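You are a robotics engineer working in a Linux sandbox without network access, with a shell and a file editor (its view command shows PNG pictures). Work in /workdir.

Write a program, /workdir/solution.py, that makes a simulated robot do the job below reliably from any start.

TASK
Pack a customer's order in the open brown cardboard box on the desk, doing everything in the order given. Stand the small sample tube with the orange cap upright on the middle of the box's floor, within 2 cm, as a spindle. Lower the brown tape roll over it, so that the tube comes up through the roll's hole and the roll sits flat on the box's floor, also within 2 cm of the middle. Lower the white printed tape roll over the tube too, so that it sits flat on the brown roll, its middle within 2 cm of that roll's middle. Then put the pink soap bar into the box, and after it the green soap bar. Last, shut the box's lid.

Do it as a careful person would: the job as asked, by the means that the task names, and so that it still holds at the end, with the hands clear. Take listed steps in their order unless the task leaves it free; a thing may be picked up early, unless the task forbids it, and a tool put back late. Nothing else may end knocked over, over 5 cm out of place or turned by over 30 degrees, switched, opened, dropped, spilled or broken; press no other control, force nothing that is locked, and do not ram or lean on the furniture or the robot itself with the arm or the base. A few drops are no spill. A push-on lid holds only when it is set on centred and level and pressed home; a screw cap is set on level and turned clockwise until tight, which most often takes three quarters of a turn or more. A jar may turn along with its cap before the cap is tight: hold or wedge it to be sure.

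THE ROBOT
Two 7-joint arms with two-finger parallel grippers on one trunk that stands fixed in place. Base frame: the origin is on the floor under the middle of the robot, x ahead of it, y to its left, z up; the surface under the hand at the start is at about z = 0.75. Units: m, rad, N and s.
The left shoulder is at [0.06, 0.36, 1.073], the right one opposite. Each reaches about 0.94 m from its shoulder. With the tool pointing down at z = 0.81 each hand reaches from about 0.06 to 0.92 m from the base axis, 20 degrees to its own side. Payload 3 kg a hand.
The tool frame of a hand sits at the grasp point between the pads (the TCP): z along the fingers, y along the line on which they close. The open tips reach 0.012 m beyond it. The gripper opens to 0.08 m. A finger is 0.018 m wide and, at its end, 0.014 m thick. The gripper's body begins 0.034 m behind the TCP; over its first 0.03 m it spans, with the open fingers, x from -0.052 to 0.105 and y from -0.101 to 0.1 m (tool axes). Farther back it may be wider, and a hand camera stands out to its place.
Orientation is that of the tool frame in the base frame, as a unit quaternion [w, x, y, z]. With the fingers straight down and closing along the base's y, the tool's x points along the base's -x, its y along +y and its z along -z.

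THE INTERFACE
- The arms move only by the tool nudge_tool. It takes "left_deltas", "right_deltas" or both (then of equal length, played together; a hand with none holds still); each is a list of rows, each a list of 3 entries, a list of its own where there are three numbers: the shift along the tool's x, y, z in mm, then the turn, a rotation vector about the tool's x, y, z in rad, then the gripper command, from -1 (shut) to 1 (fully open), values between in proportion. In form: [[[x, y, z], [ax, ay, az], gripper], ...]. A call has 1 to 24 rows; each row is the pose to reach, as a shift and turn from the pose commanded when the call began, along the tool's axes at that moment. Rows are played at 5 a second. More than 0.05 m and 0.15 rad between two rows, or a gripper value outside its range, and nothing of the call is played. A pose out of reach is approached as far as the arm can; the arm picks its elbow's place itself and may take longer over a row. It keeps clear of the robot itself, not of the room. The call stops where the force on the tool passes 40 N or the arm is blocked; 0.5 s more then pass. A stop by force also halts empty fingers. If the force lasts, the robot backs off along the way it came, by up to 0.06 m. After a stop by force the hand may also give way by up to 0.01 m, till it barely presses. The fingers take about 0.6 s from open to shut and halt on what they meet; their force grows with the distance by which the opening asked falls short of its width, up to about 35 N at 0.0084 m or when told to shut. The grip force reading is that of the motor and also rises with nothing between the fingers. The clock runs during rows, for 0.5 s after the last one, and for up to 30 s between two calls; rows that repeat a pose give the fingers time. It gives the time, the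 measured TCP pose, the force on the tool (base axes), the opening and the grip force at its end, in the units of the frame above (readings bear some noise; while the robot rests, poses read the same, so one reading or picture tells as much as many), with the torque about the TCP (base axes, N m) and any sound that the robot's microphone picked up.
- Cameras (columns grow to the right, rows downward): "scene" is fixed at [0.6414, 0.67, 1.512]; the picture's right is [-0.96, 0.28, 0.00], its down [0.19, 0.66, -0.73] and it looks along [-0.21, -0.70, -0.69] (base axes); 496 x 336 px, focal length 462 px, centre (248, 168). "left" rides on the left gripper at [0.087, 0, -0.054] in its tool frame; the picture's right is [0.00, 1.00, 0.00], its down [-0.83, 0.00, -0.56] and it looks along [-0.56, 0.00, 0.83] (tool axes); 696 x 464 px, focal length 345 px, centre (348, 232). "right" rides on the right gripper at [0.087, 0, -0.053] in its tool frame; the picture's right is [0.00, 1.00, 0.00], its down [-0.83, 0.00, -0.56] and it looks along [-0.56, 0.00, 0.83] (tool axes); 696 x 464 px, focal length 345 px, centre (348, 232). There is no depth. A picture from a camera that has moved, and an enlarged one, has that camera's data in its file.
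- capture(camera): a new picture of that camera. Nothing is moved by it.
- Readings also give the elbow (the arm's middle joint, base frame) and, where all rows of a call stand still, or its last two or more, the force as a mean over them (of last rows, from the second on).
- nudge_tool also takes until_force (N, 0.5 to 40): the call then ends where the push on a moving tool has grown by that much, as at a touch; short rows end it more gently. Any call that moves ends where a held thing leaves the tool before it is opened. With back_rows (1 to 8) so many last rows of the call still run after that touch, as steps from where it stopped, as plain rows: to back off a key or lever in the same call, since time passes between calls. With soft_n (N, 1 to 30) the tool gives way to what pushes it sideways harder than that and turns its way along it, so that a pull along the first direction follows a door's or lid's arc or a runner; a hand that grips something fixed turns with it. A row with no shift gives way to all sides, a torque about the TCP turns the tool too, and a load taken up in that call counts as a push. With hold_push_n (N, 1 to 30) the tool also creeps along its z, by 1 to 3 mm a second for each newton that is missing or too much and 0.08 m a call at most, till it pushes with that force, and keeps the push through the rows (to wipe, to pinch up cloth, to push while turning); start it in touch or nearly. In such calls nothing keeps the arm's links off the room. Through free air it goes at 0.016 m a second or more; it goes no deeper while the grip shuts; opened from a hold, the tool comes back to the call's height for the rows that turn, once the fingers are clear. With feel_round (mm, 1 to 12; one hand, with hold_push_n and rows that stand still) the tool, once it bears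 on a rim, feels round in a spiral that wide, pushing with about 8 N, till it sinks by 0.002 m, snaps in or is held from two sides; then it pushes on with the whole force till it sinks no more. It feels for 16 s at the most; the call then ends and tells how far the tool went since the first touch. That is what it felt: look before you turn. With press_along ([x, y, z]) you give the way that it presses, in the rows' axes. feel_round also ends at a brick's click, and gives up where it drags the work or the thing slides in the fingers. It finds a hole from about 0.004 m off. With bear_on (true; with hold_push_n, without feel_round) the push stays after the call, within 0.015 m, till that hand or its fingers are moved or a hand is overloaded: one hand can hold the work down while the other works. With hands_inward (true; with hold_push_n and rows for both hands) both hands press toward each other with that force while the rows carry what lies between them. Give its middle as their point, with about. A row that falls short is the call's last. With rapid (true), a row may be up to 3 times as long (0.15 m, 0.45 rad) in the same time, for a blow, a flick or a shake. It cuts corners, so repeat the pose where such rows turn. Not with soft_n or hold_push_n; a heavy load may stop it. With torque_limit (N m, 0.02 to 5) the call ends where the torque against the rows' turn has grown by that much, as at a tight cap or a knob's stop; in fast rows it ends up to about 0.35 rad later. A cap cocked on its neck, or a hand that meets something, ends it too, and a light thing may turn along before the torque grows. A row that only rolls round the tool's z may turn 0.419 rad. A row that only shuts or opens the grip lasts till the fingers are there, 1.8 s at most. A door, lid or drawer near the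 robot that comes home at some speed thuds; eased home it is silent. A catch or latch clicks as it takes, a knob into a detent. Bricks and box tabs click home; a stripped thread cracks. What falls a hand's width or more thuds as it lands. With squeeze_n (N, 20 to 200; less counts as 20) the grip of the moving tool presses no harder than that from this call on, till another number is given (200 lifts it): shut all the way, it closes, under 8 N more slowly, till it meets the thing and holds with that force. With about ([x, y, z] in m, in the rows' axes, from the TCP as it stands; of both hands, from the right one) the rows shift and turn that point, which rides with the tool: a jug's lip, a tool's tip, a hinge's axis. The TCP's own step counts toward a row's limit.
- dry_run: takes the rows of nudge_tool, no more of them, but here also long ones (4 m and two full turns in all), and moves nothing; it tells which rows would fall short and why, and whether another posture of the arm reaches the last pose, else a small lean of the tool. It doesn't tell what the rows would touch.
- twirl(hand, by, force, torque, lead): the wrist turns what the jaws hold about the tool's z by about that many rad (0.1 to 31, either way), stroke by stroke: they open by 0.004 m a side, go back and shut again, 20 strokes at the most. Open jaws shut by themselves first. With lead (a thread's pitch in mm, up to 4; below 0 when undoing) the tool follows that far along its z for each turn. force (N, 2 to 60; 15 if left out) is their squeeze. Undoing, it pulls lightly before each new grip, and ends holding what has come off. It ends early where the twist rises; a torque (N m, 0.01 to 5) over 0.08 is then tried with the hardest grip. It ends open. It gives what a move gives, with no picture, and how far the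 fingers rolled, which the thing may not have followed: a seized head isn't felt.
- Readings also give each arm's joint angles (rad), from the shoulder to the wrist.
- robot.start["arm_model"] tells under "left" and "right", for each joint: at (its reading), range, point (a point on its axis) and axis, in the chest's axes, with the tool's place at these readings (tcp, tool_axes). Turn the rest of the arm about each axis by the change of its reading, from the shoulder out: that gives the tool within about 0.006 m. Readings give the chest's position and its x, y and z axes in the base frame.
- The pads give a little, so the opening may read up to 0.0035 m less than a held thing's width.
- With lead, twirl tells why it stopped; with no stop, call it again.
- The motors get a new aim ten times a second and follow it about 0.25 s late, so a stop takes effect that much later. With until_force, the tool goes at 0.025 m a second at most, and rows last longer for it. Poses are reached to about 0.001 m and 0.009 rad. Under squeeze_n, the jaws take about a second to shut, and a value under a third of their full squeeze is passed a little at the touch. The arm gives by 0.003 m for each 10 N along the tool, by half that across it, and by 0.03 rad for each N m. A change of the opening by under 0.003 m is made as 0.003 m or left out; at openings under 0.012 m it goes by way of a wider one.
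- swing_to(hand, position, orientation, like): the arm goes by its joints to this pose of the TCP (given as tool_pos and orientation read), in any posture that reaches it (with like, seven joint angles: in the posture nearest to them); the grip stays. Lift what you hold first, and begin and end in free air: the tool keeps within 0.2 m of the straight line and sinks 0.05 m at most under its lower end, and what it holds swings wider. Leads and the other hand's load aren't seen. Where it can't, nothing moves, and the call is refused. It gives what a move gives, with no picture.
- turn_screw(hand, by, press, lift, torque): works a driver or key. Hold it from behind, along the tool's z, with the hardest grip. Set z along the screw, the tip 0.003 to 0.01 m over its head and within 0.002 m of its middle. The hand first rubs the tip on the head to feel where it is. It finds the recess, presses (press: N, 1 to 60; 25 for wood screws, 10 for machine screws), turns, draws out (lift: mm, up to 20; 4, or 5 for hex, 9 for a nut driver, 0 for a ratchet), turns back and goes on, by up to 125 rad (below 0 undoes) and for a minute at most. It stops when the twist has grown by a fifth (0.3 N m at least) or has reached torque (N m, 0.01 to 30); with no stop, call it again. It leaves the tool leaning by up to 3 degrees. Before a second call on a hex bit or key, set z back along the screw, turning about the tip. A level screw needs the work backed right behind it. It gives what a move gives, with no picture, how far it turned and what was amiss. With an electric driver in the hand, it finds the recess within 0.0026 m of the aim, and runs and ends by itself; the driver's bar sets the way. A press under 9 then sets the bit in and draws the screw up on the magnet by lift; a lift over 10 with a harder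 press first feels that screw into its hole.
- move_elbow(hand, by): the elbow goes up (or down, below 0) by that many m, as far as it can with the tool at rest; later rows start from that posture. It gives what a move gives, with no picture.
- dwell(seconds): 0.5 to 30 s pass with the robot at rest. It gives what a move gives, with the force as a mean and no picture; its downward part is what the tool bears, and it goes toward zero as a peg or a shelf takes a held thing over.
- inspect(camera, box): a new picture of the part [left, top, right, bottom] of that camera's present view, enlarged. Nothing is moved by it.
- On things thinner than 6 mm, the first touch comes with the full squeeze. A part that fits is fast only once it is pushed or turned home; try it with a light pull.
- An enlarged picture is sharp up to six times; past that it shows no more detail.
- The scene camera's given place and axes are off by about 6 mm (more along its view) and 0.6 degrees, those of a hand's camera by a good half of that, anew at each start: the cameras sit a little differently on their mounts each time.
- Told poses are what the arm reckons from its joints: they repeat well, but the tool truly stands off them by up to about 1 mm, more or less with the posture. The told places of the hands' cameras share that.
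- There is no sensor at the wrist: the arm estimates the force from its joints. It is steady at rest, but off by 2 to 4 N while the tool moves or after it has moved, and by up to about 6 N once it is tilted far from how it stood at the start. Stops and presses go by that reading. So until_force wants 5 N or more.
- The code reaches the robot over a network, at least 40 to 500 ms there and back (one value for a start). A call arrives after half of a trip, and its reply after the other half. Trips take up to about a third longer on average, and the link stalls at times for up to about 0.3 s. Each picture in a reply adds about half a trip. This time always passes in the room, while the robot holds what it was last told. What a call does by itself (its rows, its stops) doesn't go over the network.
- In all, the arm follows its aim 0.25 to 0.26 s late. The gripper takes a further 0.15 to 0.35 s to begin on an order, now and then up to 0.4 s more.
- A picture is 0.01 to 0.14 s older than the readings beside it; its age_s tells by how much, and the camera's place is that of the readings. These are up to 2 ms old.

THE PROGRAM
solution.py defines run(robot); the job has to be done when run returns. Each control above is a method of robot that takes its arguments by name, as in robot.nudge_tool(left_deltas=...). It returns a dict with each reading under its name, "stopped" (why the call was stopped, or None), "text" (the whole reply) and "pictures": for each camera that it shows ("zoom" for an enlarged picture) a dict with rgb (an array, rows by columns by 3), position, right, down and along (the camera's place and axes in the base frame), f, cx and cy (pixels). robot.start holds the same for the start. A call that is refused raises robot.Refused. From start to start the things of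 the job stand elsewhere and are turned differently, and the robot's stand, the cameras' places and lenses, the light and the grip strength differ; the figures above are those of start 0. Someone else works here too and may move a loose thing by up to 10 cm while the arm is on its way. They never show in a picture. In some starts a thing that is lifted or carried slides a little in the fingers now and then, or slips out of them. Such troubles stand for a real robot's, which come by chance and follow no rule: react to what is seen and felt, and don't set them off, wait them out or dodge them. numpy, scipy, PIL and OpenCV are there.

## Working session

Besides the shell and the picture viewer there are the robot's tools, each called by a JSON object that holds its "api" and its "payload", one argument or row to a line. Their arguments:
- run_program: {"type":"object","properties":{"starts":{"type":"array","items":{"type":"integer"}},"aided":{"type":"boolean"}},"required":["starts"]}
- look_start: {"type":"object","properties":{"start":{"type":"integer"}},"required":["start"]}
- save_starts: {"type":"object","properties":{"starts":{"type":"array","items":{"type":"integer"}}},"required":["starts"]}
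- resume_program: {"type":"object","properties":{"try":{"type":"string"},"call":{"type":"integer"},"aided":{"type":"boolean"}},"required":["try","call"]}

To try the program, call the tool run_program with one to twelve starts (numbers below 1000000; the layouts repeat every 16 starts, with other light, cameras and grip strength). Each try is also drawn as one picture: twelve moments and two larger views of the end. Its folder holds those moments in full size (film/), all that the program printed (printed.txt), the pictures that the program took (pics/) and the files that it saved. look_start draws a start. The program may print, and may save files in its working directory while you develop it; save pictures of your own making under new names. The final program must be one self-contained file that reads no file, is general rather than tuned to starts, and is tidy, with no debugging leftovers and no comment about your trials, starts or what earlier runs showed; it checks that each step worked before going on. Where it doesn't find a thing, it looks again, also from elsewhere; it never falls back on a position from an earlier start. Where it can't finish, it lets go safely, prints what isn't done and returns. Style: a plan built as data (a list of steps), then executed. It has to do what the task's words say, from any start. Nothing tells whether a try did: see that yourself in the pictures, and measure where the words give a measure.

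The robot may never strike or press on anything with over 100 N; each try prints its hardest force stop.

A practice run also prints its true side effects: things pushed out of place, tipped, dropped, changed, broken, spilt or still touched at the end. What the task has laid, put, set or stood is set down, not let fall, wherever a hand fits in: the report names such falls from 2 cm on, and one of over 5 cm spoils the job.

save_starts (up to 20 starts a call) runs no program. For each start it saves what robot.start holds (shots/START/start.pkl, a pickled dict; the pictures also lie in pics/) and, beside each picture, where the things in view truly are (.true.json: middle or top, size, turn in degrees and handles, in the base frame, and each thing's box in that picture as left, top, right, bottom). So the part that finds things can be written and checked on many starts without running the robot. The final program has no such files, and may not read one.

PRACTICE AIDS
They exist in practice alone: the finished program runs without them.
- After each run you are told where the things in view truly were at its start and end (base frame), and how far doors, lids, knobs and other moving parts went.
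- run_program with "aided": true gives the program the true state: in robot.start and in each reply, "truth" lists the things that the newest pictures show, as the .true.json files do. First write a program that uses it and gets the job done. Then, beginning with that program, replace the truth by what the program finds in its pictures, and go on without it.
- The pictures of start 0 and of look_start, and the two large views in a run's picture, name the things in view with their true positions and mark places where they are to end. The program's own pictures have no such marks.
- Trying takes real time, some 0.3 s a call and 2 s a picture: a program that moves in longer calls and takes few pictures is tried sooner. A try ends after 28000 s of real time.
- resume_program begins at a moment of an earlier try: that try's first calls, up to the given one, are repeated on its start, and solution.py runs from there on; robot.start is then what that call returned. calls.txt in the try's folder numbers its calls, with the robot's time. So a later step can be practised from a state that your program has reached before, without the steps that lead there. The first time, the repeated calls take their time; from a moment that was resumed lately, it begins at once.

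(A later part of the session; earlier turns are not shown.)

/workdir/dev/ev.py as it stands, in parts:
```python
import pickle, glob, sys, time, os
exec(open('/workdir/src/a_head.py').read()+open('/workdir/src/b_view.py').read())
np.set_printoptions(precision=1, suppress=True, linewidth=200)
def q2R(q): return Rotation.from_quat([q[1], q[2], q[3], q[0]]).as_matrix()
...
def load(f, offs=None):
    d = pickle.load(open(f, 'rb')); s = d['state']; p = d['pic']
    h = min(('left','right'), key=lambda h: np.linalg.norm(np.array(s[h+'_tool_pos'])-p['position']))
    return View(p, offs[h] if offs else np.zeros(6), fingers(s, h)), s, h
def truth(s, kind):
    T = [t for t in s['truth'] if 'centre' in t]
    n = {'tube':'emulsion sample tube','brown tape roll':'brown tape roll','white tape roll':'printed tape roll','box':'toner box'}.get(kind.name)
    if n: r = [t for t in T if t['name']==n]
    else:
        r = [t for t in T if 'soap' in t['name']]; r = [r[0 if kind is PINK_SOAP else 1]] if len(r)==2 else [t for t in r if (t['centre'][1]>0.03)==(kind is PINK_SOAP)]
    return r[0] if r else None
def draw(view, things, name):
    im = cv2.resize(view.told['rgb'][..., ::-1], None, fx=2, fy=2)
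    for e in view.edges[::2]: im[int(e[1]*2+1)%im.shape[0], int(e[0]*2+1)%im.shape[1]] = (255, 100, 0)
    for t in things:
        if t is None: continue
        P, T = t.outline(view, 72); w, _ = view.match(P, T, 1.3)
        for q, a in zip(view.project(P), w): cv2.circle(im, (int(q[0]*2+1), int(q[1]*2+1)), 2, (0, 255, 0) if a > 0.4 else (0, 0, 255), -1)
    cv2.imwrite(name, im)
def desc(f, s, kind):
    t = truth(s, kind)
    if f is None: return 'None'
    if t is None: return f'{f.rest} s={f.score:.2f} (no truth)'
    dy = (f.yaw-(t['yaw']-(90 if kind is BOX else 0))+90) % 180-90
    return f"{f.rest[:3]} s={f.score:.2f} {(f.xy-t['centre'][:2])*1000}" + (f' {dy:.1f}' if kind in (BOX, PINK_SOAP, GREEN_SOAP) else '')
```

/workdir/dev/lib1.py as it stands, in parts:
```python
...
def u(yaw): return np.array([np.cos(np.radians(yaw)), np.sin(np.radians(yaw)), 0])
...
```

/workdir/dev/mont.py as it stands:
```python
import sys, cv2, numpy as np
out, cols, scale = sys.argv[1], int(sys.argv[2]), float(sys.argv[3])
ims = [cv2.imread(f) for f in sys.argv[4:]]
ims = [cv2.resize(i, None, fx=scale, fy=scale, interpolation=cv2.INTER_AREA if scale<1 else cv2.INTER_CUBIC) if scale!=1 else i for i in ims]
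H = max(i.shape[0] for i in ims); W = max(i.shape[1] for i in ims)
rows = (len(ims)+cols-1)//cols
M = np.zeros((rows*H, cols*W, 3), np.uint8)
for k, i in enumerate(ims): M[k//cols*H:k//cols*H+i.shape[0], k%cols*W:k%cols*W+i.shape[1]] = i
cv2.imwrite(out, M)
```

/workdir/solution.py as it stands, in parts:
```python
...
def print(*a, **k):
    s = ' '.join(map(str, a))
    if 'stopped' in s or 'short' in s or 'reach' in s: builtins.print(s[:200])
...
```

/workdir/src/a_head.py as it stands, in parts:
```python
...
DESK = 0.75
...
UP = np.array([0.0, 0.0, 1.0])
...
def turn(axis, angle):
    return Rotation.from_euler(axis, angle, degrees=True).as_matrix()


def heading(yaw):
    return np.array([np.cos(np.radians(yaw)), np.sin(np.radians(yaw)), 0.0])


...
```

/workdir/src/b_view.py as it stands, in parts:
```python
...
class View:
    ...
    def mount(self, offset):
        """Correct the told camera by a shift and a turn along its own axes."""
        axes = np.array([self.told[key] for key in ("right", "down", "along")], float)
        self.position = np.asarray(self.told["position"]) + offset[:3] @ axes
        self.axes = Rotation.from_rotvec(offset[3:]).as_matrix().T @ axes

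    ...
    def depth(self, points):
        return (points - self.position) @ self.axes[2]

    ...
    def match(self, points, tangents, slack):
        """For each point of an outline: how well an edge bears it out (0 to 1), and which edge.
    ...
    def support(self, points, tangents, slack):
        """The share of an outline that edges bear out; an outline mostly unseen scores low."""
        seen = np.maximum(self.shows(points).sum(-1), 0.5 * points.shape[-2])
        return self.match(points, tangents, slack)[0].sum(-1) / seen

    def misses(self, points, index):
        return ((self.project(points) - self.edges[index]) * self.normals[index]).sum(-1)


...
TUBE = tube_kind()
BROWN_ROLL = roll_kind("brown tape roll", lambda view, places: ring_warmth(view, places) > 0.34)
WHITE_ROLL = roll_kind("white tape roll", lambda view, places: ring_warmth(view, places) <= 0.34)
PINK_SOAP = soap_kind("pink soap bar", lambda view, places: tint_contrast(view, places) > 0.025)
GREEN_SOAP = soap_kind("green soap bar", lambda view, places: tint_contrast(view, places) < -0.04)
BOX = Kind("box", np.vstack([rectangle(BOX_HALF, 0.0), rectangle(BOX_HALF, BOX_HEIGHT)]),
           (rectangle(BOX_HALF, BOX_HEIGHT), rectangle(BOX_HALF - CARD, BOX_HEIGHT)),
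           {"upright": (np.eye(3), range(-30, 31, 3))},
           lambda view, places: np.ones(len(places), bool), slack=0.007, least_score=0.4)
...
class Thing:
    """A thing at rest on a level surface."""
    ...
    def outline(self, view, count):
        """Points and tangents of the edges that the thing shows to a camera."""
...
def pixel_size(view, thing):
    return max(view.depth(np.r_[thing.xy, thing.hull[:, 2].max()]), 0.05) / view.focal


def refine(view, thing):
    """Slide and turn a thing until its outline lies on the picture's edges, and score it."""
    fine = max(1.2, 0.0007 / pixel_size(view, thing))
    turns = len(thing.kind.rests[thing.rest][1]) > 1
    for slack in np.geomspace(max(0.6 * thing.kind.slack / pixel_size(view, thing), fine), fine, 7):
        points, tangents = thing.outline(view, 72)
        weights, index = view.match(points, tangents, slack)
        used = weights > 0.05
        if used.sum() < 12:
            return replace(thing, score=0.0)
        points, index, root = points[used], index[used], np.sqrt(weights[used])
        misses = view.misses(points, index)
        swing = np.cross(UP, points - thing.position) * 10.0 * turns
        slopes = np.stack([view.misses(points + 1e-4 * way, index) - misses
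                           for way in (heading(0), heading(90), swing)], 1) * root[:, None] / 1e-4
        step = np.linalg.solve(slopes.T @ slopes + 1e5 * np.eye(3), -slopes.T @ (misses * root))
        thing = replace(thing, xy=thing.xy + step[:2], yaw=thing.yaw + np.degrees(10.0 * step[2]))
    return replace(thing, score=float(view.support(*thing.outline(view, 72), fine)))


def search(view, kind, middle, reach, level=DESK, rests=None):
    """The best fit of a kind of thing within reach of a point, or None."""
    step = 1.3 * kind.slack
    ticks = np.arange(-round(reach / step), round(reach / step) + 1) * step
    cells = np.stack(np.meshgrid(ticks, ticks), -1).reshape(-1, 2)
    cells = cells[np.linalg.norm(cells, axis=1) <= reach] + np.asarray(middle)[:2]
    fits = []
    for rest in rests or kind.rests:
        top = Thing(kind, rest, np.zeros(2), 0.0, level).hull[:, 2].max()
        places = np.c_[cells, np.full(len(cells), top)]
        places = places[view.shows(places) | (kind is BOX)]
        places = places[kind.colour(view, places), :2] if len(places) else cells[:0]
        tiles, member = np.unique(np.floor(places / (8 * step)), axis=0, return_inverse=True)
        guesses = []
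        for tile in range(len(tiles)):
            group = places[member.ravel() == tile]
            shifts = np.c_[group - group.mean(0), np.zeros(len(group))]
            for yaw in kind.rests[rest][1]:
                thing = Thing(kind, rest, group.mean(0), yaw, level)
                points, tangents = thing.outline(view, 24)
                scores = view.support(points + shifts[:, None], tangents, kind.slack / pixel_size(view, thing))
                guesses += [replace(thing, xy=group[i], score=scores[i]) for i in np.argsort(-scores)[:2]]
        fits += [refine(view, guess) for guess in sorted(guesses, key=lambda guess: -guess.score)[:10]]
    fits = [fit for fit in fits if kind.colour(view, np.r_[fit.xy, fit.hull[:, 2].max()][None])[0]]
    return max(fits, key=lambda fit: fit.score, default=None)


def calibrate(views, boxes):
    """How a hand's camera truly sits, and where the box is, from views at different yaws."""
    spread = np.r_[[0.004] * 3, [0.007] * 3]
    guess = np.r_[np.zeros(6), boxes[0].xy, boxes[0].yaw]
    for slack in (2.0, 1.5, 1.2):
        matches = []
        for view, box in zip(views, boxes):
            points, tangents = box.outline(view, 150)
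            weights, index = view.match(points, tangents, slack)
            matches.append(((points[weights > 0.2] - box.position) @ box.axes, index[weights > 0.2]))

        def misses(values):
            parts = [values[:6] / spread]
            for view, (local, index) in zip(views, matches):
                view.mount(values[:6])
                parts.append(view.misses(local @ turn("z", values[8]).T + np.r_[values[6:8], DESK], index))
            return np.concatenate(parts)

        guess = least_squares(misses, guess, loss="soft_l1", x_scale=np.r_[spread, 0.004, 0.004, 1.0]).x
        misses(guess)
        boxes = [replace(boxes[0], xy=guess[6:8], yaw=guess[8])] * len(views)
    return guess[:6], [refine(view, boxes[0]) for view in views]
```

View /tmp/z.png

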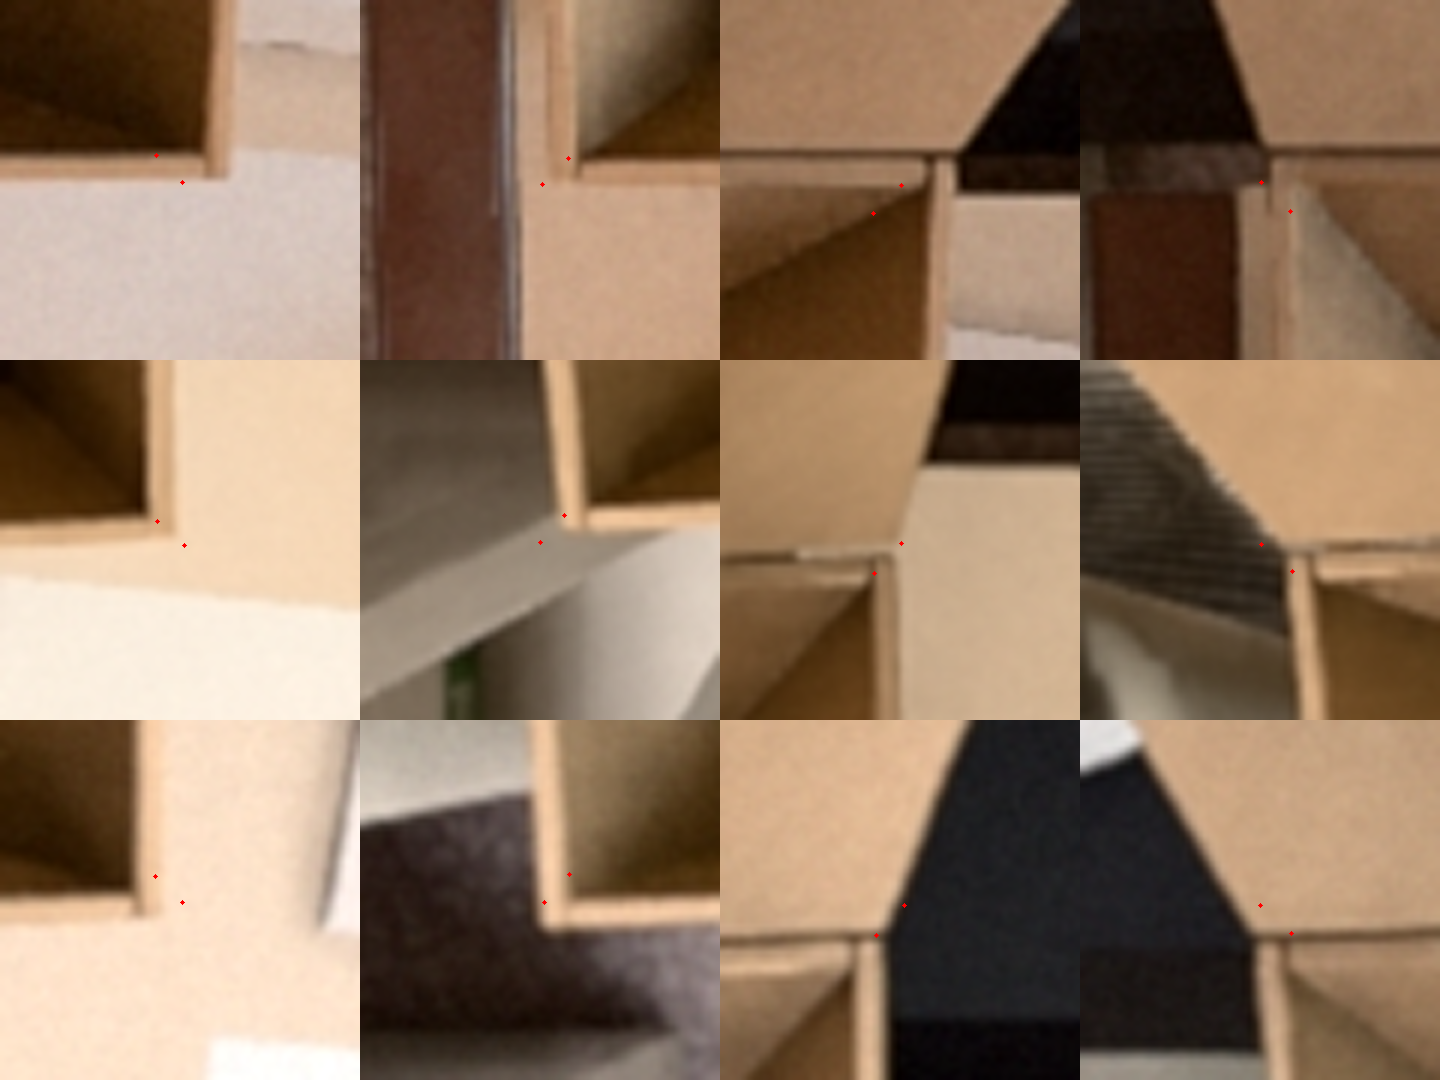

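```bash
cd /workdir; cat > dev/ref.py <<'E'
exec(open('/workdir/dev/ev.py').read())
KINDS=[BOX,TUBE,BROWN_ROLL,WHITE_ROLL,PINK_SOAP,GREEN_SOAP]
def tthing(s,k):
    t=truth(s,k)
    if t is None: return None
    return Thing(k,'upright' if k not in (PINK_SOAP,GREEN_SOAP) else 'lying',np.array(t['centre'][:2]),t['yaw']-(90 if k is BOX else 0), DESK+(0 if k is BOX else 0.0003))
def fit(vs,usef):
    spread=np.r_[[0.006]*3,[0.01]*3,0.02 if usef else 1e-5]
    x=np.zeros(7)
    def setx(x):
        for v,s,h in vs: v.mount(x[:6]); v.focal=v.told['f']*(1+x[6])
    for slack in (12,9,7,5,4,3,2.5,2,1.5,1.2,1.2):
        M=[]
        for v,s,h in vs:
            for k in KINDS:
                t=tthing(s,k)
                if t is None or k in (PINK_SOAP,GREEN_SOAP) or (k is BOX and slack>2.6): continue
                if v.depth(t.position)<0.08: continue
                if k is not BOX:
                    # top loops only
                    P,T=t.outline(v,72); n=72*len(k.loops); P,T=P[:n],T[:n]
                    if k is not TUBE and slack>2.6: P,T=np.r_[P[:72],P[144:]],np.r_[T[:72],T[144:]]
                else: P,T=t.outline(v,100)
                w,i=v.match(P,T,slack); u=w>0.3
                if u.sum()>10: M.append((v,P[u],i[u]))
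        def res(x):
            setx(x)
            return np.concatenate([x/spread]+[v.misses(P,i)*0.5 for v,P,i in M])
        r=least_squares(res,x,loss='soft_l1',x_scale=spread); x=r.x; setx(x)
    return x,np.sqrt(np.mean(r.fun[7:]**2))*2,len(r.fun)
allo={}
for d in sorted(glob.glob('/workdir/runs/007*')):
    L=[load(f) for f in sorted(glob.glob(d+'/d_*.pkl'))]; offs={}
    for h in ('right','left'):
        vs=[v for v in L if v[2]==h]
        out=[]
        for usef in (1,0):
            for v in vs: v[0].mount(np.zeros(6)); v[0].focal=v[0].told['f']
            x,rms,n=fit(vs,usef); out.append(f'{x*1000} rms {rms:.2f} n {n}')
        offs[h]=x[:6]
        print(d[-2:],h[0],' | '.join(out),vs[0][0].told['f'])
    allo[d]=offs
pickle.dump(allo,open('/workdir/dev/ref.pkl','wb'))
E
python3 dev/ref.py
```

```text
18 r [ 0.4 -1.8  2.9  3.7 -3.8  3.9 -1.9] rms 0.74 n 1470 | [ 0.5 -1.7  2.5  4.  -3.9  3.8 -0. ] rms 0.75 n 1473 344.8
18 l [ 2.5 -1.  -1.  -2.5 -1.3 -7.6  3.8] rms 0.83 n 1208 | [ 2.5 -1.   0.1 -2.6 -1.3 -7.5  0. ] rms 0.84 n 1201 344.8
19 r [-0.3 -0.5 -3.7  3.9 -3.4  6.5 -1.1] rms 0.92 n 1329 | [-0.2 -0.5 -3.9  3.9 -3.4  6.6 -0. ] rms 0.92 n 1332 344.8
19 l [-3.3  0.6  6.5 -2.3  0.7 -2.   1.3] rms 0.77 n 1115 | [-3.3  0.6  6.9 -2.3  0.6 -2.   0. ] rms 0.77 n 1118 344.8
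20 r [ 1.6 -5.   0.9  3.9  4.6  5.2  4.5] rms 0.89 n 1778 | [ 1.5 -4.8  1.9  4.4  5.1  5.3  0. ] rms 0.90 n 1767 344.8
20 l [-1.7  0.5  1.5  3.5  8.2  4.4  1.3] rms 0.67 n 1317 | [-1.7  0.5  1.8  3.5  8.3  4.3  0. ] rms 0.67 n 1315 344.8
21 r [ 1.7  0.2 -4.5 -0.4 -4.7 -2.3  0.7] rms 0.75 n 1347 | [ 1.8  0.2 -4.3 -0.4 -5.1 -2.3  0. ] rms 0.75 n 1347 344.8
21 l [-0.3  0.4 -2.3 -1.1 -0.7 -1.9  2. ] rms 0.80 n 1345 | [-0.3  0.4 -1.7 -1.1 -0.8 -1.9  0. ] rms 0.81 n 1347 344.8
23 r [ 1.9 -2.8 -1.3 -3.6 -2.4  3.9  1. ] rms 0.73 n 1526 | [ 1.9 -2.8 -1.  -3.6 -2.4  3.9  0. ] rms 0.74 n 1528 344.8
23 l [-0.4 -1.1 -3.2 -1.9 -4.9  7.4  3.4] rms 0.72 n 1239 | [-0.4 -1.  -2.4 -1.8 -5.2  7.3  0. ] rms 0.75 n 1246 344.8
25 r [-2.7  0.3  4.8  3.6 -1.3 -7.7 -0.6] rms 0.63 n 1406 | [-2.7  0.3  4.6  3.4 -1.4 -7.8  0. ] rms 0.63 n 1406 344.8
25 l [-0.7 -4.9  5.4  1.7  1.9  2.  -2.4] rms 0.68 n 1351 | [-0.7 -4.9  4.7  1.7  2.   1.8  0. ] rms 0.68 n 1346 344.8
29 r [-0.6 -2.2 -3.4  2.   6.   4.2  1.6] rms 0.85 n 1593 | [-0.7 -2.4 -3.1  1.6  6.2  4.1  0. ] rms 0.86 n 1604 344.8
29 l [-1.1 -0.2  7.  -0.1  2.   3.9  2.1] rms 0.62 n 1410 | [-1.1 -0.2  7.6 -0.1  1.9  3.9  0. ] rms 0.63 n 1416 344.8
31 r [ 0.2 -2.4 -5.4  1.3  6.5  6.1  6.9] rms 0.63 n 1170 | [-0.1 -2.3 -3.7  1.9  8.   5.8  0. ] rms 0.63 n 1152 344.8
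31 l [  2.9   1.9  -1.5   9.1  -7.5   2.4 -18.6] rms 0.81 n 1222 | [ 1.2 -0.2 -8.4  2.7 -3.8  2.8  0. ] rms 0.81 n 1295 344.8
```

```bash
cd /workdir; python3 - <<'E'
s=open('src/b_view.py').read()
a=s.index('def refine(view, thing):'); b=s.index('def search(')
s=s[:a]+'''def refine(view, thing, rises=False):
    """Slide and turn a thing until its outline lies on the picture's edges, and score it.

    With rises, its height is fitted too."""
    fine = max(1.2, 0.0007 / pixel_size(view, thing))
    turns = len(thing.kind.rests[thing.rest][1]) > 1
    for slack in np.geomspace(max(0.8 * thing.kind.slack / pixel_size(view, thing), fine), fine, 9):
        points, tangents = thing.outline(view, 72)
        weights, index = view.match(points, tangents, slack)
        used = weights > 0.05
        if used.sum() < 12:
            return replace(thing, score=0.0)
        points, index, root = points[used], index[used], np.sqrt(weights[used])
        misses = view.misses(points, index)
        ways = (heading(0), heading(90), UP * rises, np.cross(UP, points - thing.position) * 10.0 * turns)
        slopes = np.stack([view.misses(points + 1e-4 * way, index) - misses for way in ways], 1)
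        slopes *= root[:, None] / 1e-4
        step = np.linalg.solve(slopes.T @ slopes + 1e5 * np.eye(4), -slopes.T @ (misses * root))
        thing = replace(thing, xy=thing.xy + step[:2], level=thing.level + step[2],
                        yaw=thing.yaw + np.degrees(10.0 * step[3]))
    return replace(thing, score=float(view.support(*thing.outline(view, 72), fine)))


'''+s[b:]
s=s.replace("def search(view, kind, middle, reach, level=DESK, rests=None):","def search(view, kind, middle, reach, level=DESK, rests=None, rises=False):")
s=s.replace("fits += [refine(view, guess) for guess in","fits += [refine(view, guess, rises) for guess in")
a=s.index('def calibrate(')
s=s[:a]+'''def calibrate(views, boxes):
    """How a hand's camera truly sits, and where the box is, from views at different yaws."""
    spread = np.r_[0.002, 0.002, 0.005, [0.0045] * 3]
    guess = np.r_[np.zeros(6), boxes[0].xy, boxes[0].yaw]
    for slack in (1.5, 1.2, 1.2):
        matches = []
        for view, box in zip(views, boxes):
            points, tangents = box.outline(view, 150)
            weights, index = view.match(points, tangents, slack)
            matches.append(((points[weights > 0.3] - box.position) @ box.axes, index[weights > 0.3]))

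        def misses(values):
            parts = [3.0 * values[:6] / spread]
            for view, (local, index) in zip(views, matches):
                view.mount(values[:6])
                parts.append(view.misses(local @ turn("z", values[8]).T + np.r_[values[6:8], DESK], index))
            return np.concatenate(parts)

        guess = least_squares(misses, guess, x_scale=np.r_[spread, 0.004, 0.004, 1.0]).x
        misses(guess)
        boxes = [replace(boxes[0], xy=guess[6:8], yaw=guess[8], level=DESK)] * len(views)
    return guess[:6], [refine(view, boxes[0]) for view in views]
'''
open('src/b_view.py','w').write(s)
E
cat > dev/ev1.py <<'E'
exec(open('/workdir/dev/ev.py').read())
allo = {}; ref=pickle.load(open('/workdir/dev/ref.pkl','rb'))
for d in sorted(glob.glob('/workdir/runs/007*')):
    offs = {}
    for h in ('right', 'left'):
        t0 = time.process_time()
        vs = [load(f'{d}/d_box_{h[0]}{i}.pkl') for i in (1, 2)]
        b0 = search(vs[0][0], BOX, [0.35, -0.05], 0.2, rises=True); b1 = search(vs[1][0], BOX, b0.xy, 0.03, rises=True)
        off, bs = calibrate([v[0] for v in vs], [b0, b1]); offs[h] = off
        print(d[-2:], h[0], desc(b0, vs[0][1], BOX), '%.1f'%((b0.level-DESK)*1000), '|', desc(b1, vs[0][1], BOX), '%.1f'%((b1.level-DESK)*1000), '| doff', (off-ref[d][h])*1000, desc(bs[0], vs[0][1], BOX), '%.2f'%bs[1].score, 't %.1f'%(time.process_time()-t0))
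    allo[d] = offs
pickle.dump(allo, open('/workdir/dev/offs.pkl', 'wb'))
E
python3 dev/ev1.py
```

```text
18 r upr s=0.65 [ 3.3 -1.4] 0.4 -1.2 | upr s=0.62 [  0.1 -28.7] 0.3 1.7 | doff [ -9.1   6.5  -3.  -11.2 -12.4  -5.5] upr s=0.65 [ 10.4 -16.2] 0.3 0.59 t 2.4
18 l upr s=0.56 [-3.2 -3. ] -0.3 -1.6 | upr s=0.63 [-1.8 -1.3] -0.2 -3.7 | doff [-2.4  2.6 -3.6  0.6  3.7  7.8] upr s=0.63 [-1.6 -3.5] -0.3 0.64 t 2.3
19 r upr s=0.51 [ 0.8 -4. ] 0.6 -1.2 | upr s=0.56 [-1.5  2.8] 0.5 -6.8 | doff [ 2.9 -2.7  0.4 -4.9  3.6 -6.6] upr s=0.46 [-2.5  2. ] 0.7 0.50 t 3.5
19 l upr s=0.51 [-1.6  1.4] 0.0 4.6 | upr s=0.53 [ 1.6 -4.2] -0.8 2.5 | doff [ 2.2 -0.5 -2.5  2.8 -7.   1.3] upr s=0.48 [-1.4 -0.5] -0.2 0.52 t 3.0
20 r upr s=0.63 [ 7.3 -5.8] -0.2 -0.7 | upr s=0.68 [  4.3 -12.4] 0.0 1.2 | doff [ -3.5   4.8  -1.7  -6.  -11.3  -5.8] upr s=0.62 [  7.4 -10.2] -0.1 0.65 t 2.2
20 l upr s=0.64 [ 0.6 -1.2] 0.0 3.2 | upr s=0.63 [-0.9  0.1] 0.0 1.2 | doff [ 1.7 -0.7  0.3 -2.5 -4.3 -3.8] upr s=0.62 [0.2 0.1] -0.0 0.62 t 2.6
21 r upr s=0.54 [-1.1 -0.5] 0.7 -6.0 | upr s=0.58 [ -0.4 -20.1] 0.0 -0.3 | doff [-7.   4.5  2.4 -6.6 -8.6  1.2] upr s=0.59 [ 6.1 -9.6] -0.1 0.54 t 2.4
21 l upr s=0.60 [-0.4 -1.6] 0.2 -4.4 | upr s=0.57 [-0.6  0.4] 0.2 -1.1 | doff [ 0.7  0.2 -0.1  1.4 -0.3  1.7] upr s=0.58 [-1.3  0.2] 0.1 0.54 t 2.4
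23 r upr s=0.56 [ 1.3 -5.4] 0.4 0.1 | upr s=0.60 [0.7 1.6] 0.6 -1.3 | doff [ 0.   0.3  0.4  4.7  6.3 -3.7] upr s=0.54 [-1.9 -2.1] 0.5 0.57 t 2.9
23 l upr s=0.55 [-0.4 -2.2] 0.5 -1.6 | upr s=0.56 [ 0.8 -6. ] 0.1 -3.5 | doff [-1.5  1.2  0.8  3.6  4.7 -7.5] upr s=0.54 [-1.1 -4.3] 0.7 0.58 t 2.7
25 r upr s=0.59 [-3.1  1.7] -0.4 0.9 | upr s=0.60 [-3.7 -1.3] -0.4 4.3 | doff [ 3.4 -0.6 -2.  -5.  -5.3  7. ] upr s=0.55 [-2.5  0.5] -0.2 0.53 t 2.4
25 l upr s=0.61 [ 1.3 -2.3] -0.2 1.2 | upr s=0.61 [-5.8 -7. ] -0.2 1.9 | doff [ 0.4  0.9 -3.5  2.  -0.6 -1.3] upr s=0.60 [-3.7 -2.1] -0.1 0.61 t 2.4
29 r upr s=0.65 [ 3.7 -4. ] 0.2 -6.2 | upr s=0.69 [1.  2.5] 0.1 -5.5 | doff [ 1.6  0.2 -3.2 -0.2 -3.8 -4. ] upr s=0.65 [ 0.5 -2.2] 0.2 0.69 t 2.6
29 l upr s=0.64 [-0.3  0.4] 0.5 7.8 | upr s=0.65 [1. 1.] -0.0 7.7 | doff [ 0.7  0.1 -0.3  0.  -1.4 -3.8] upr s=0.60 [-0.3  0. ] 0.5 0.64 t 3.1
31 r upr s=0.57 [ 0.6 -3.2] 0.2 -4.2 | upr s=0.59 [-1.2  3.5] 0.2 -5.4 | doff [ 1.5  0.6 -1.   0.8 -3.6 -5.4] upr s=0.58 [-2.6 -0.2] 0.3 0.58 t 2.4
31 l upr s=0.61 [ 1.9 -0.4] 0.2 -7.8 | upr s=0.56 [-2.3 -1.9] -0.4 -8.0 | doff [-0.4  0.   0.7  0.8  4.  -2.6] upr s=0.60 [-0.5  0.5] 0.2 0.56 t 2.5
```

```bash
cd /workdir; cat > /tmp/d3.py <<'E'
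exec(open('/workdir/dev/ev.py').read())
ref=pickle.load(open('/workdir/dev/ref.pkl','rb'))
fs=[]
for st,n in ((18,'r2'),(20,'r2'),(21,'r2'),(19,'r2')):
    d=f'/workdir/runs/007_start{st}'
    v,s,h=load(f'{d}/d_box_{n}.pkl',ref[d])
    t=truth(s,BOX); print(t['centre'], truth(load(f'{d}/d_box_r1.pkl')[1],BOX)['centre'])
    b=Thing(BOX,'upright',np.array(t['centre'][:2]),t['yaw']-90)
    draw(v,[b],f'/tmp/b_{st}.png'); fs.append(f'/tmp/b_{st}.png')
os.system('python3 dev/mont.py /tmp/z.png 2 0.6 '+' '.join(fs))
E
python3 /tmp/d3.py
```

```text
[0.288, -0.098, 0.806] [0.288, -0.098, 0.806]
[0.349, -0.142, 0.806] [0.349, -0.142, 0.806]
[0.336, -0.139, 0.806] [0.336, -0.139, 0.806]
[0.313, -0.032, 0.806] [0.313, -0.032, 0.806]
```

View /tmp/z.png

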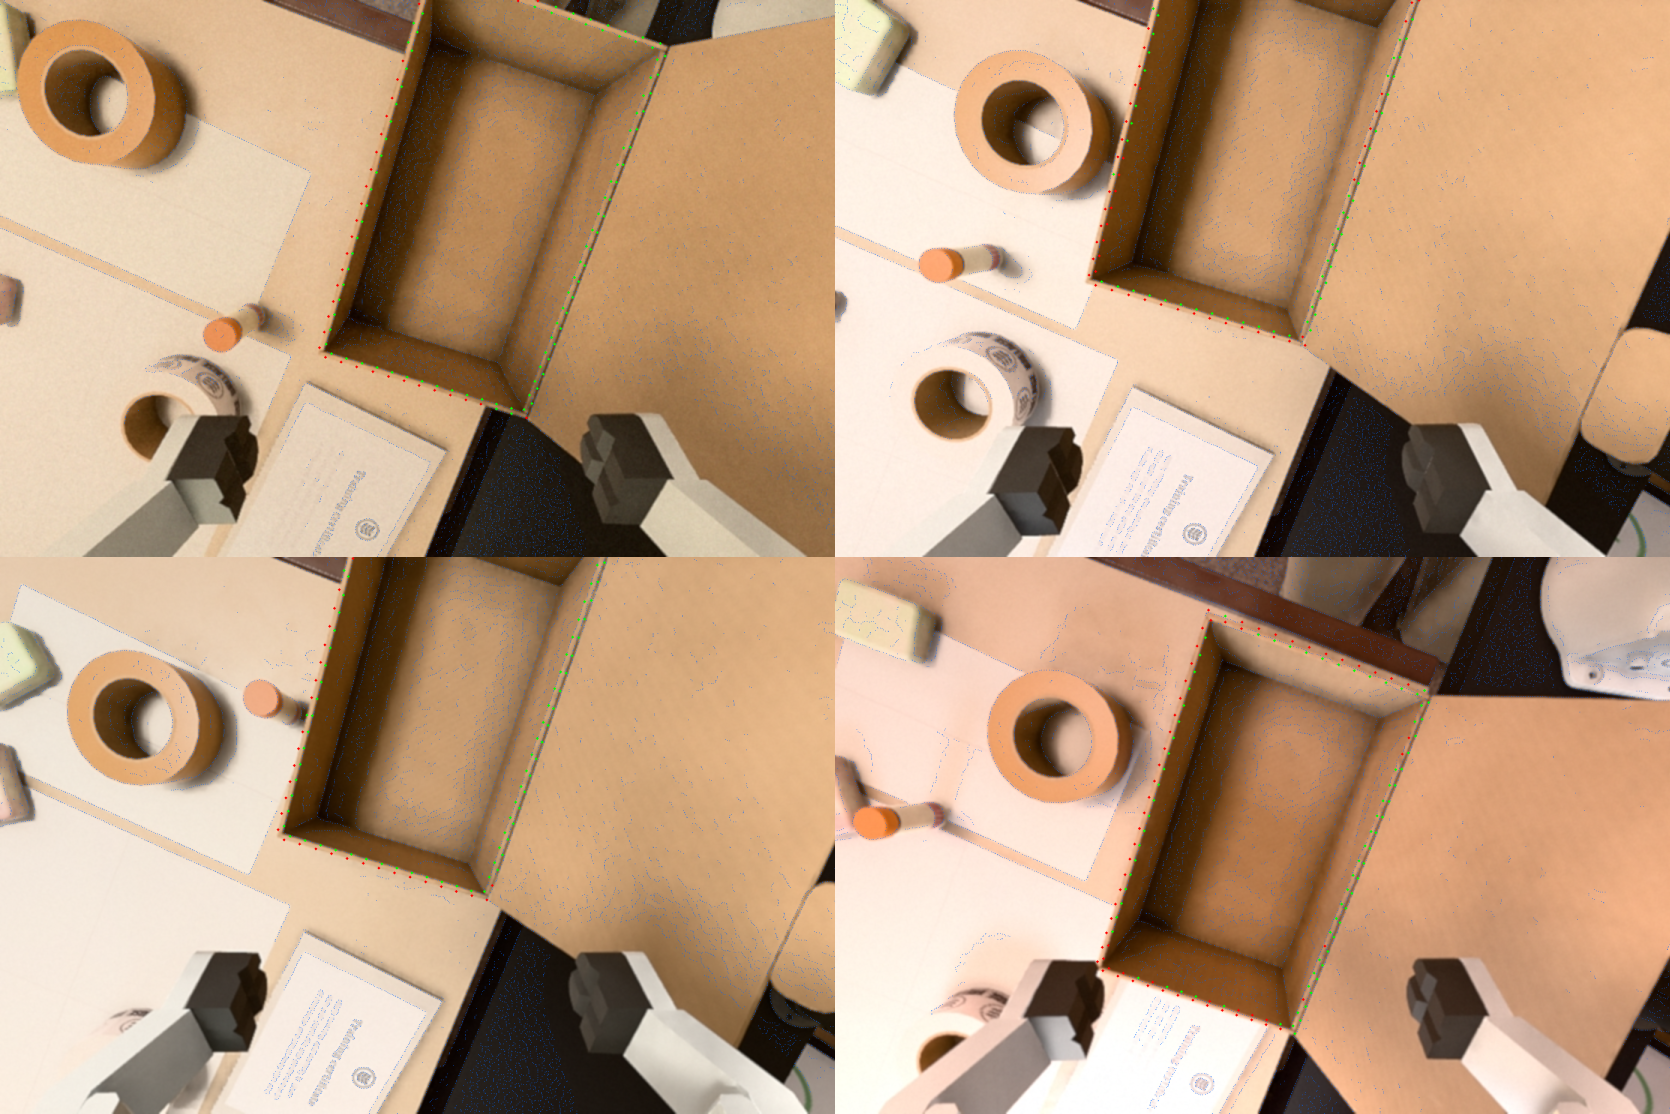

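```bash
cd /workdir; cat > /tmp/d4.py <<'E'
exec(open('/workdir/dev/ev.py').read())
ref=pickle.load(open('/workdir/dev/ref.pkl','rb'))
d='/workdir/runs/007_start29'
v,s,h=load(f'{d}/d_over_l.pkl',ref[d])
im=v.told['rgb'][...,::-1]
im=(255*(im/255.)**0.6).astype(np.uint8)
a=cv2.resize(im[314:464,20:260],None,fx=6,fy=6,interpolation=cv2.INTER_CUBIC)
b=cv2.resize(im[314:464,436:676],None,fx=6,fy=6,interpolation=cv2.INTER_CUBIC)[:,::-1]
cv2.imwrite('/tmp/z.png',np.vstack([a,b]))
print(s[h+'_grip_width'], ref[d][h]*1000)
E
python3 /tmp/d4.py; ls runs/004_start0/*.pkl runs/005_start0/*.pkl runs/006_start1/*.pkl | xargs -n1 basename | tr '\n' ' '
```

```text
0.0799 [-1.1 -0.2  7.6 -0.1  1.9  3.9]
a_roll_above.pkl a_roll_done.pkl a_roll_down.pkl a_roll_mid.pkl a_soap_left_45.pkl a_soap_left_above.pkl a_soap_left_box.pkl a_soap_left_done.pkl a_soap_left_in.pkl a_soap_left_m45.pkl a_soap_left_stand.pkl a_soap_right_45.pkl a_soap_right_above.pkl a_soap_right_box.pkl a_soap_right_done.pkl a_soap_right_in.pkl a_soap_right_m45.pkl a_soap_right_stand.pkl a_tube_above.pkl a_tube_box.pkl a_tube_done.pkl a_tube_held.pkl a_white_above.pkl a_white_box.pkl a_white_done.pkl b0.pkl b1.pkl b2.pkl b5.pkl b6.pkl b4.pkl b5.pkl b6.pkl b7.pkl b8.pkl c0.pkl c100.pkl c110.pkl c12.pkl c25.pkl c40.pkl c5.pkl c60.pkl c80.pkl c90.pkl cend.pkl 
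```

View /tmp/z.png

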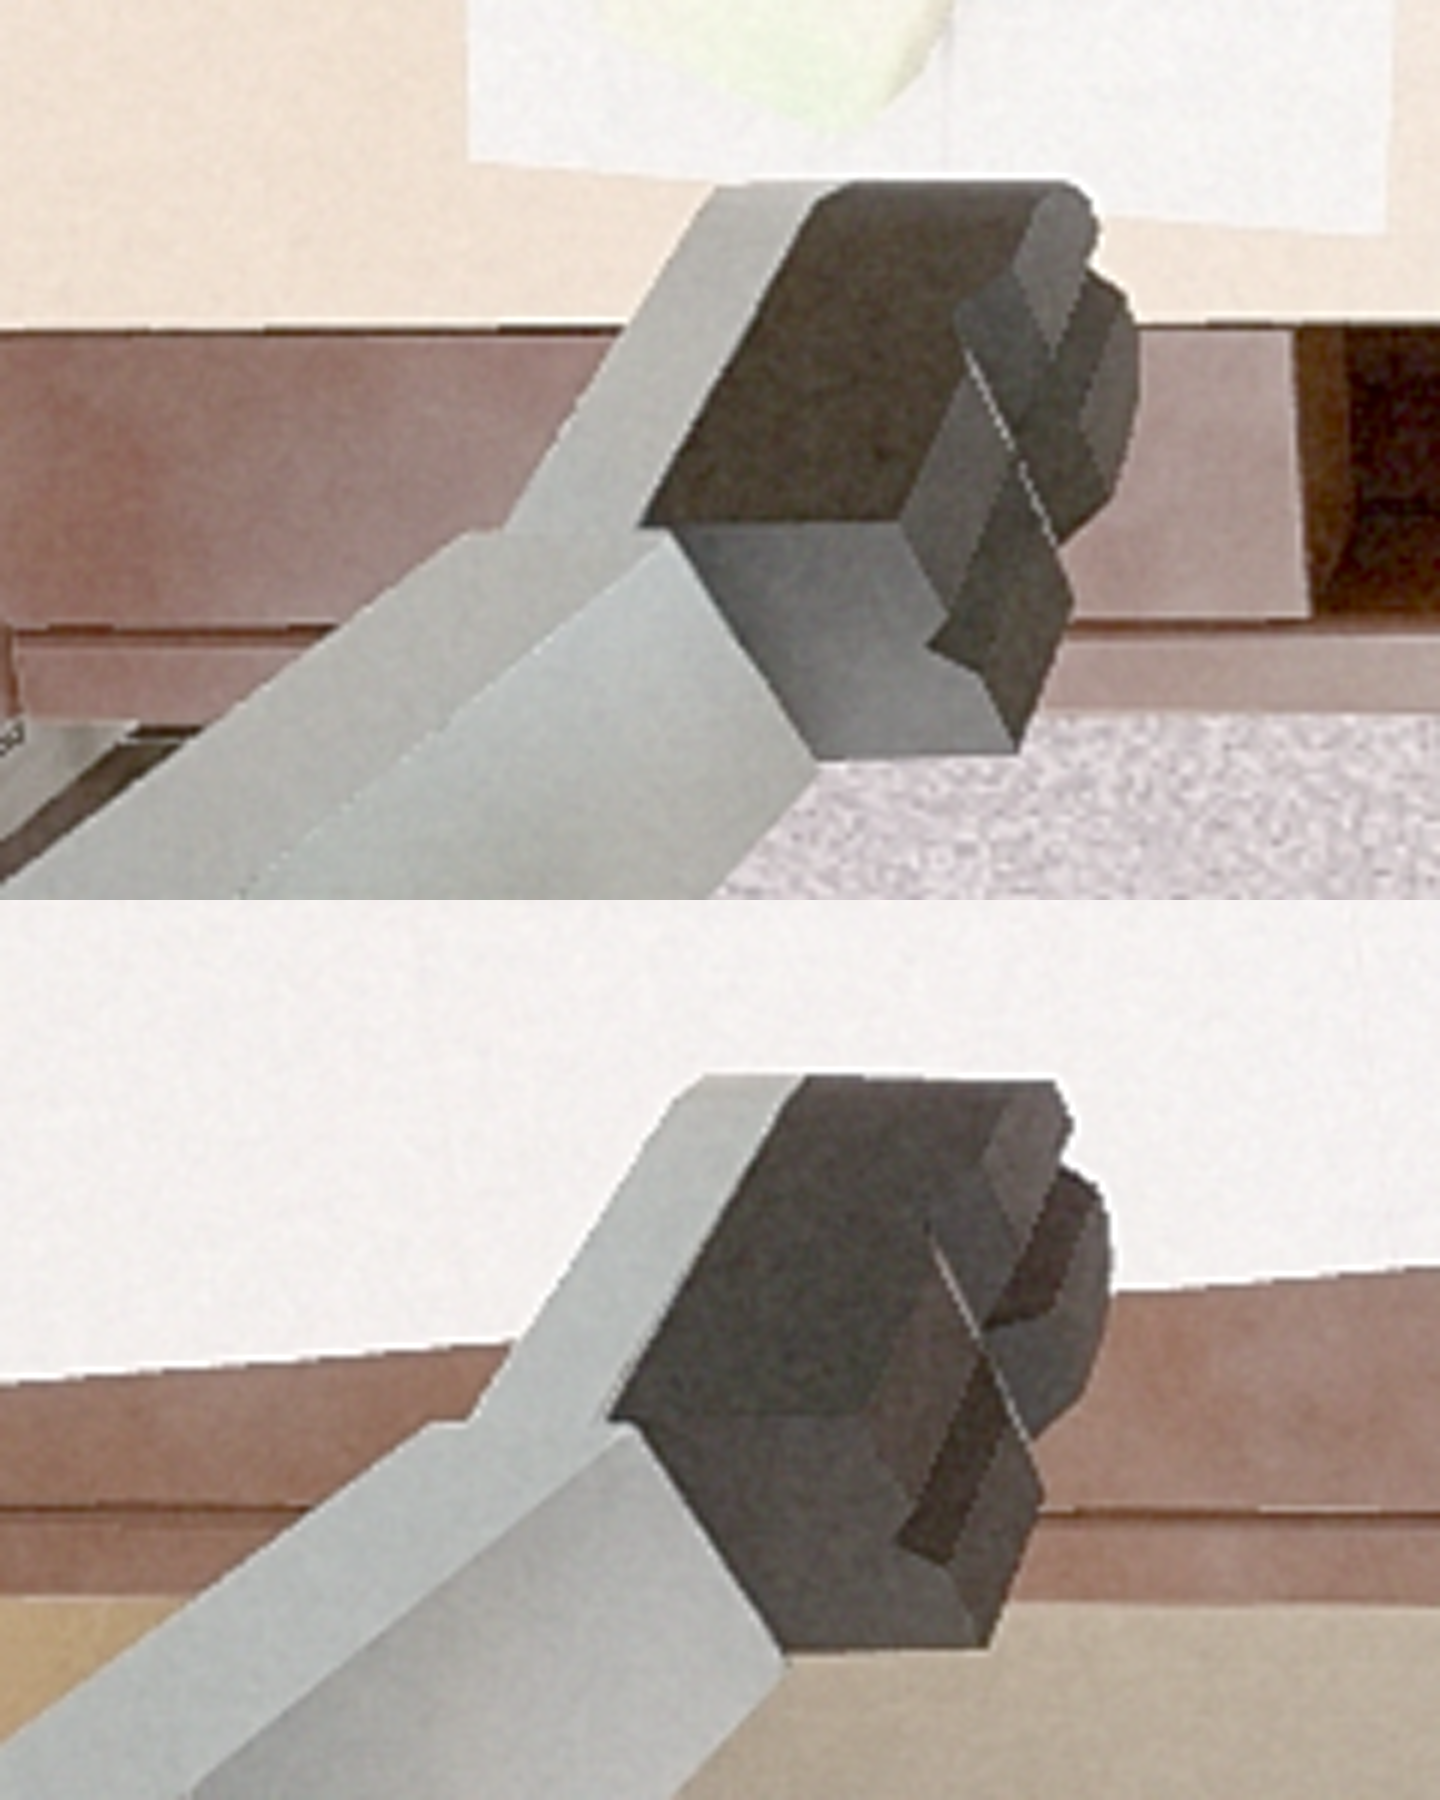

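```bash
cd /workdir; cat > dev/fing.py <<'E'
exec(open('/workdir/dev/ev.py').read())
ref=pickle.load(open('/workdir/dev/ref.pkl','rb'))
d='/workdir/runs/007_start29'
v,s,h=load(f'{d}/d_over_l.pkl',ref[d])
p,R=np.array(s[h+'_tool_pos']),q2R(s[h+'_orientation'])
def back(px,x):
    u=(np.array(px)+0.5)/6-0.5+[20,314]
    ray=np.r_[(u-v.centre)/v.focal,1]@v.axes
    o=(v.position-p)@R; r=ray@R
    q=o+r*(x-o[0])/r[0]; q[1]=-q[1]-0.04
    return q*1000
pts={'T0':((730,184),.009),'T1':((1062,182),.009),'A':((815,205),.009),'C':((641,524),.009),'C2':((668,528),.009),'D':((818,758),-.009),'E':((1018,751),-.009),'F':((1073,598),-.009),'G0':((705,200),.009),'G1':((505,528),.009),'H0':((468,535),.009),'H1':((0,885),.0105),'D2':((715,897),-.0095)}
for k,(px,x) in pts.items(): print(k,back(px,x))
E
python3 dev/fing.py
```

```text
T0 [ 9.  13.8  8.7]
T1 [ 9.  -0.3  8.8]
A [9.  9.7 7.6]
C [ 9.   9.7 -6.2]
C2 [ 9.   8.7 -6.4]
D [-9.   9.  -6.1]
E [-9.   0.7 -5.9]
F [-9.   0.7  0.5]
G0 [ 9.  14.5  7.9]
G1 [ 9.  14.6 -6.4]
H0 [ 9.  15.8 -6.6]
H1 [ 10.5  22.7 -18.7]
D2 [ -9.5  11.  -11.1]
```

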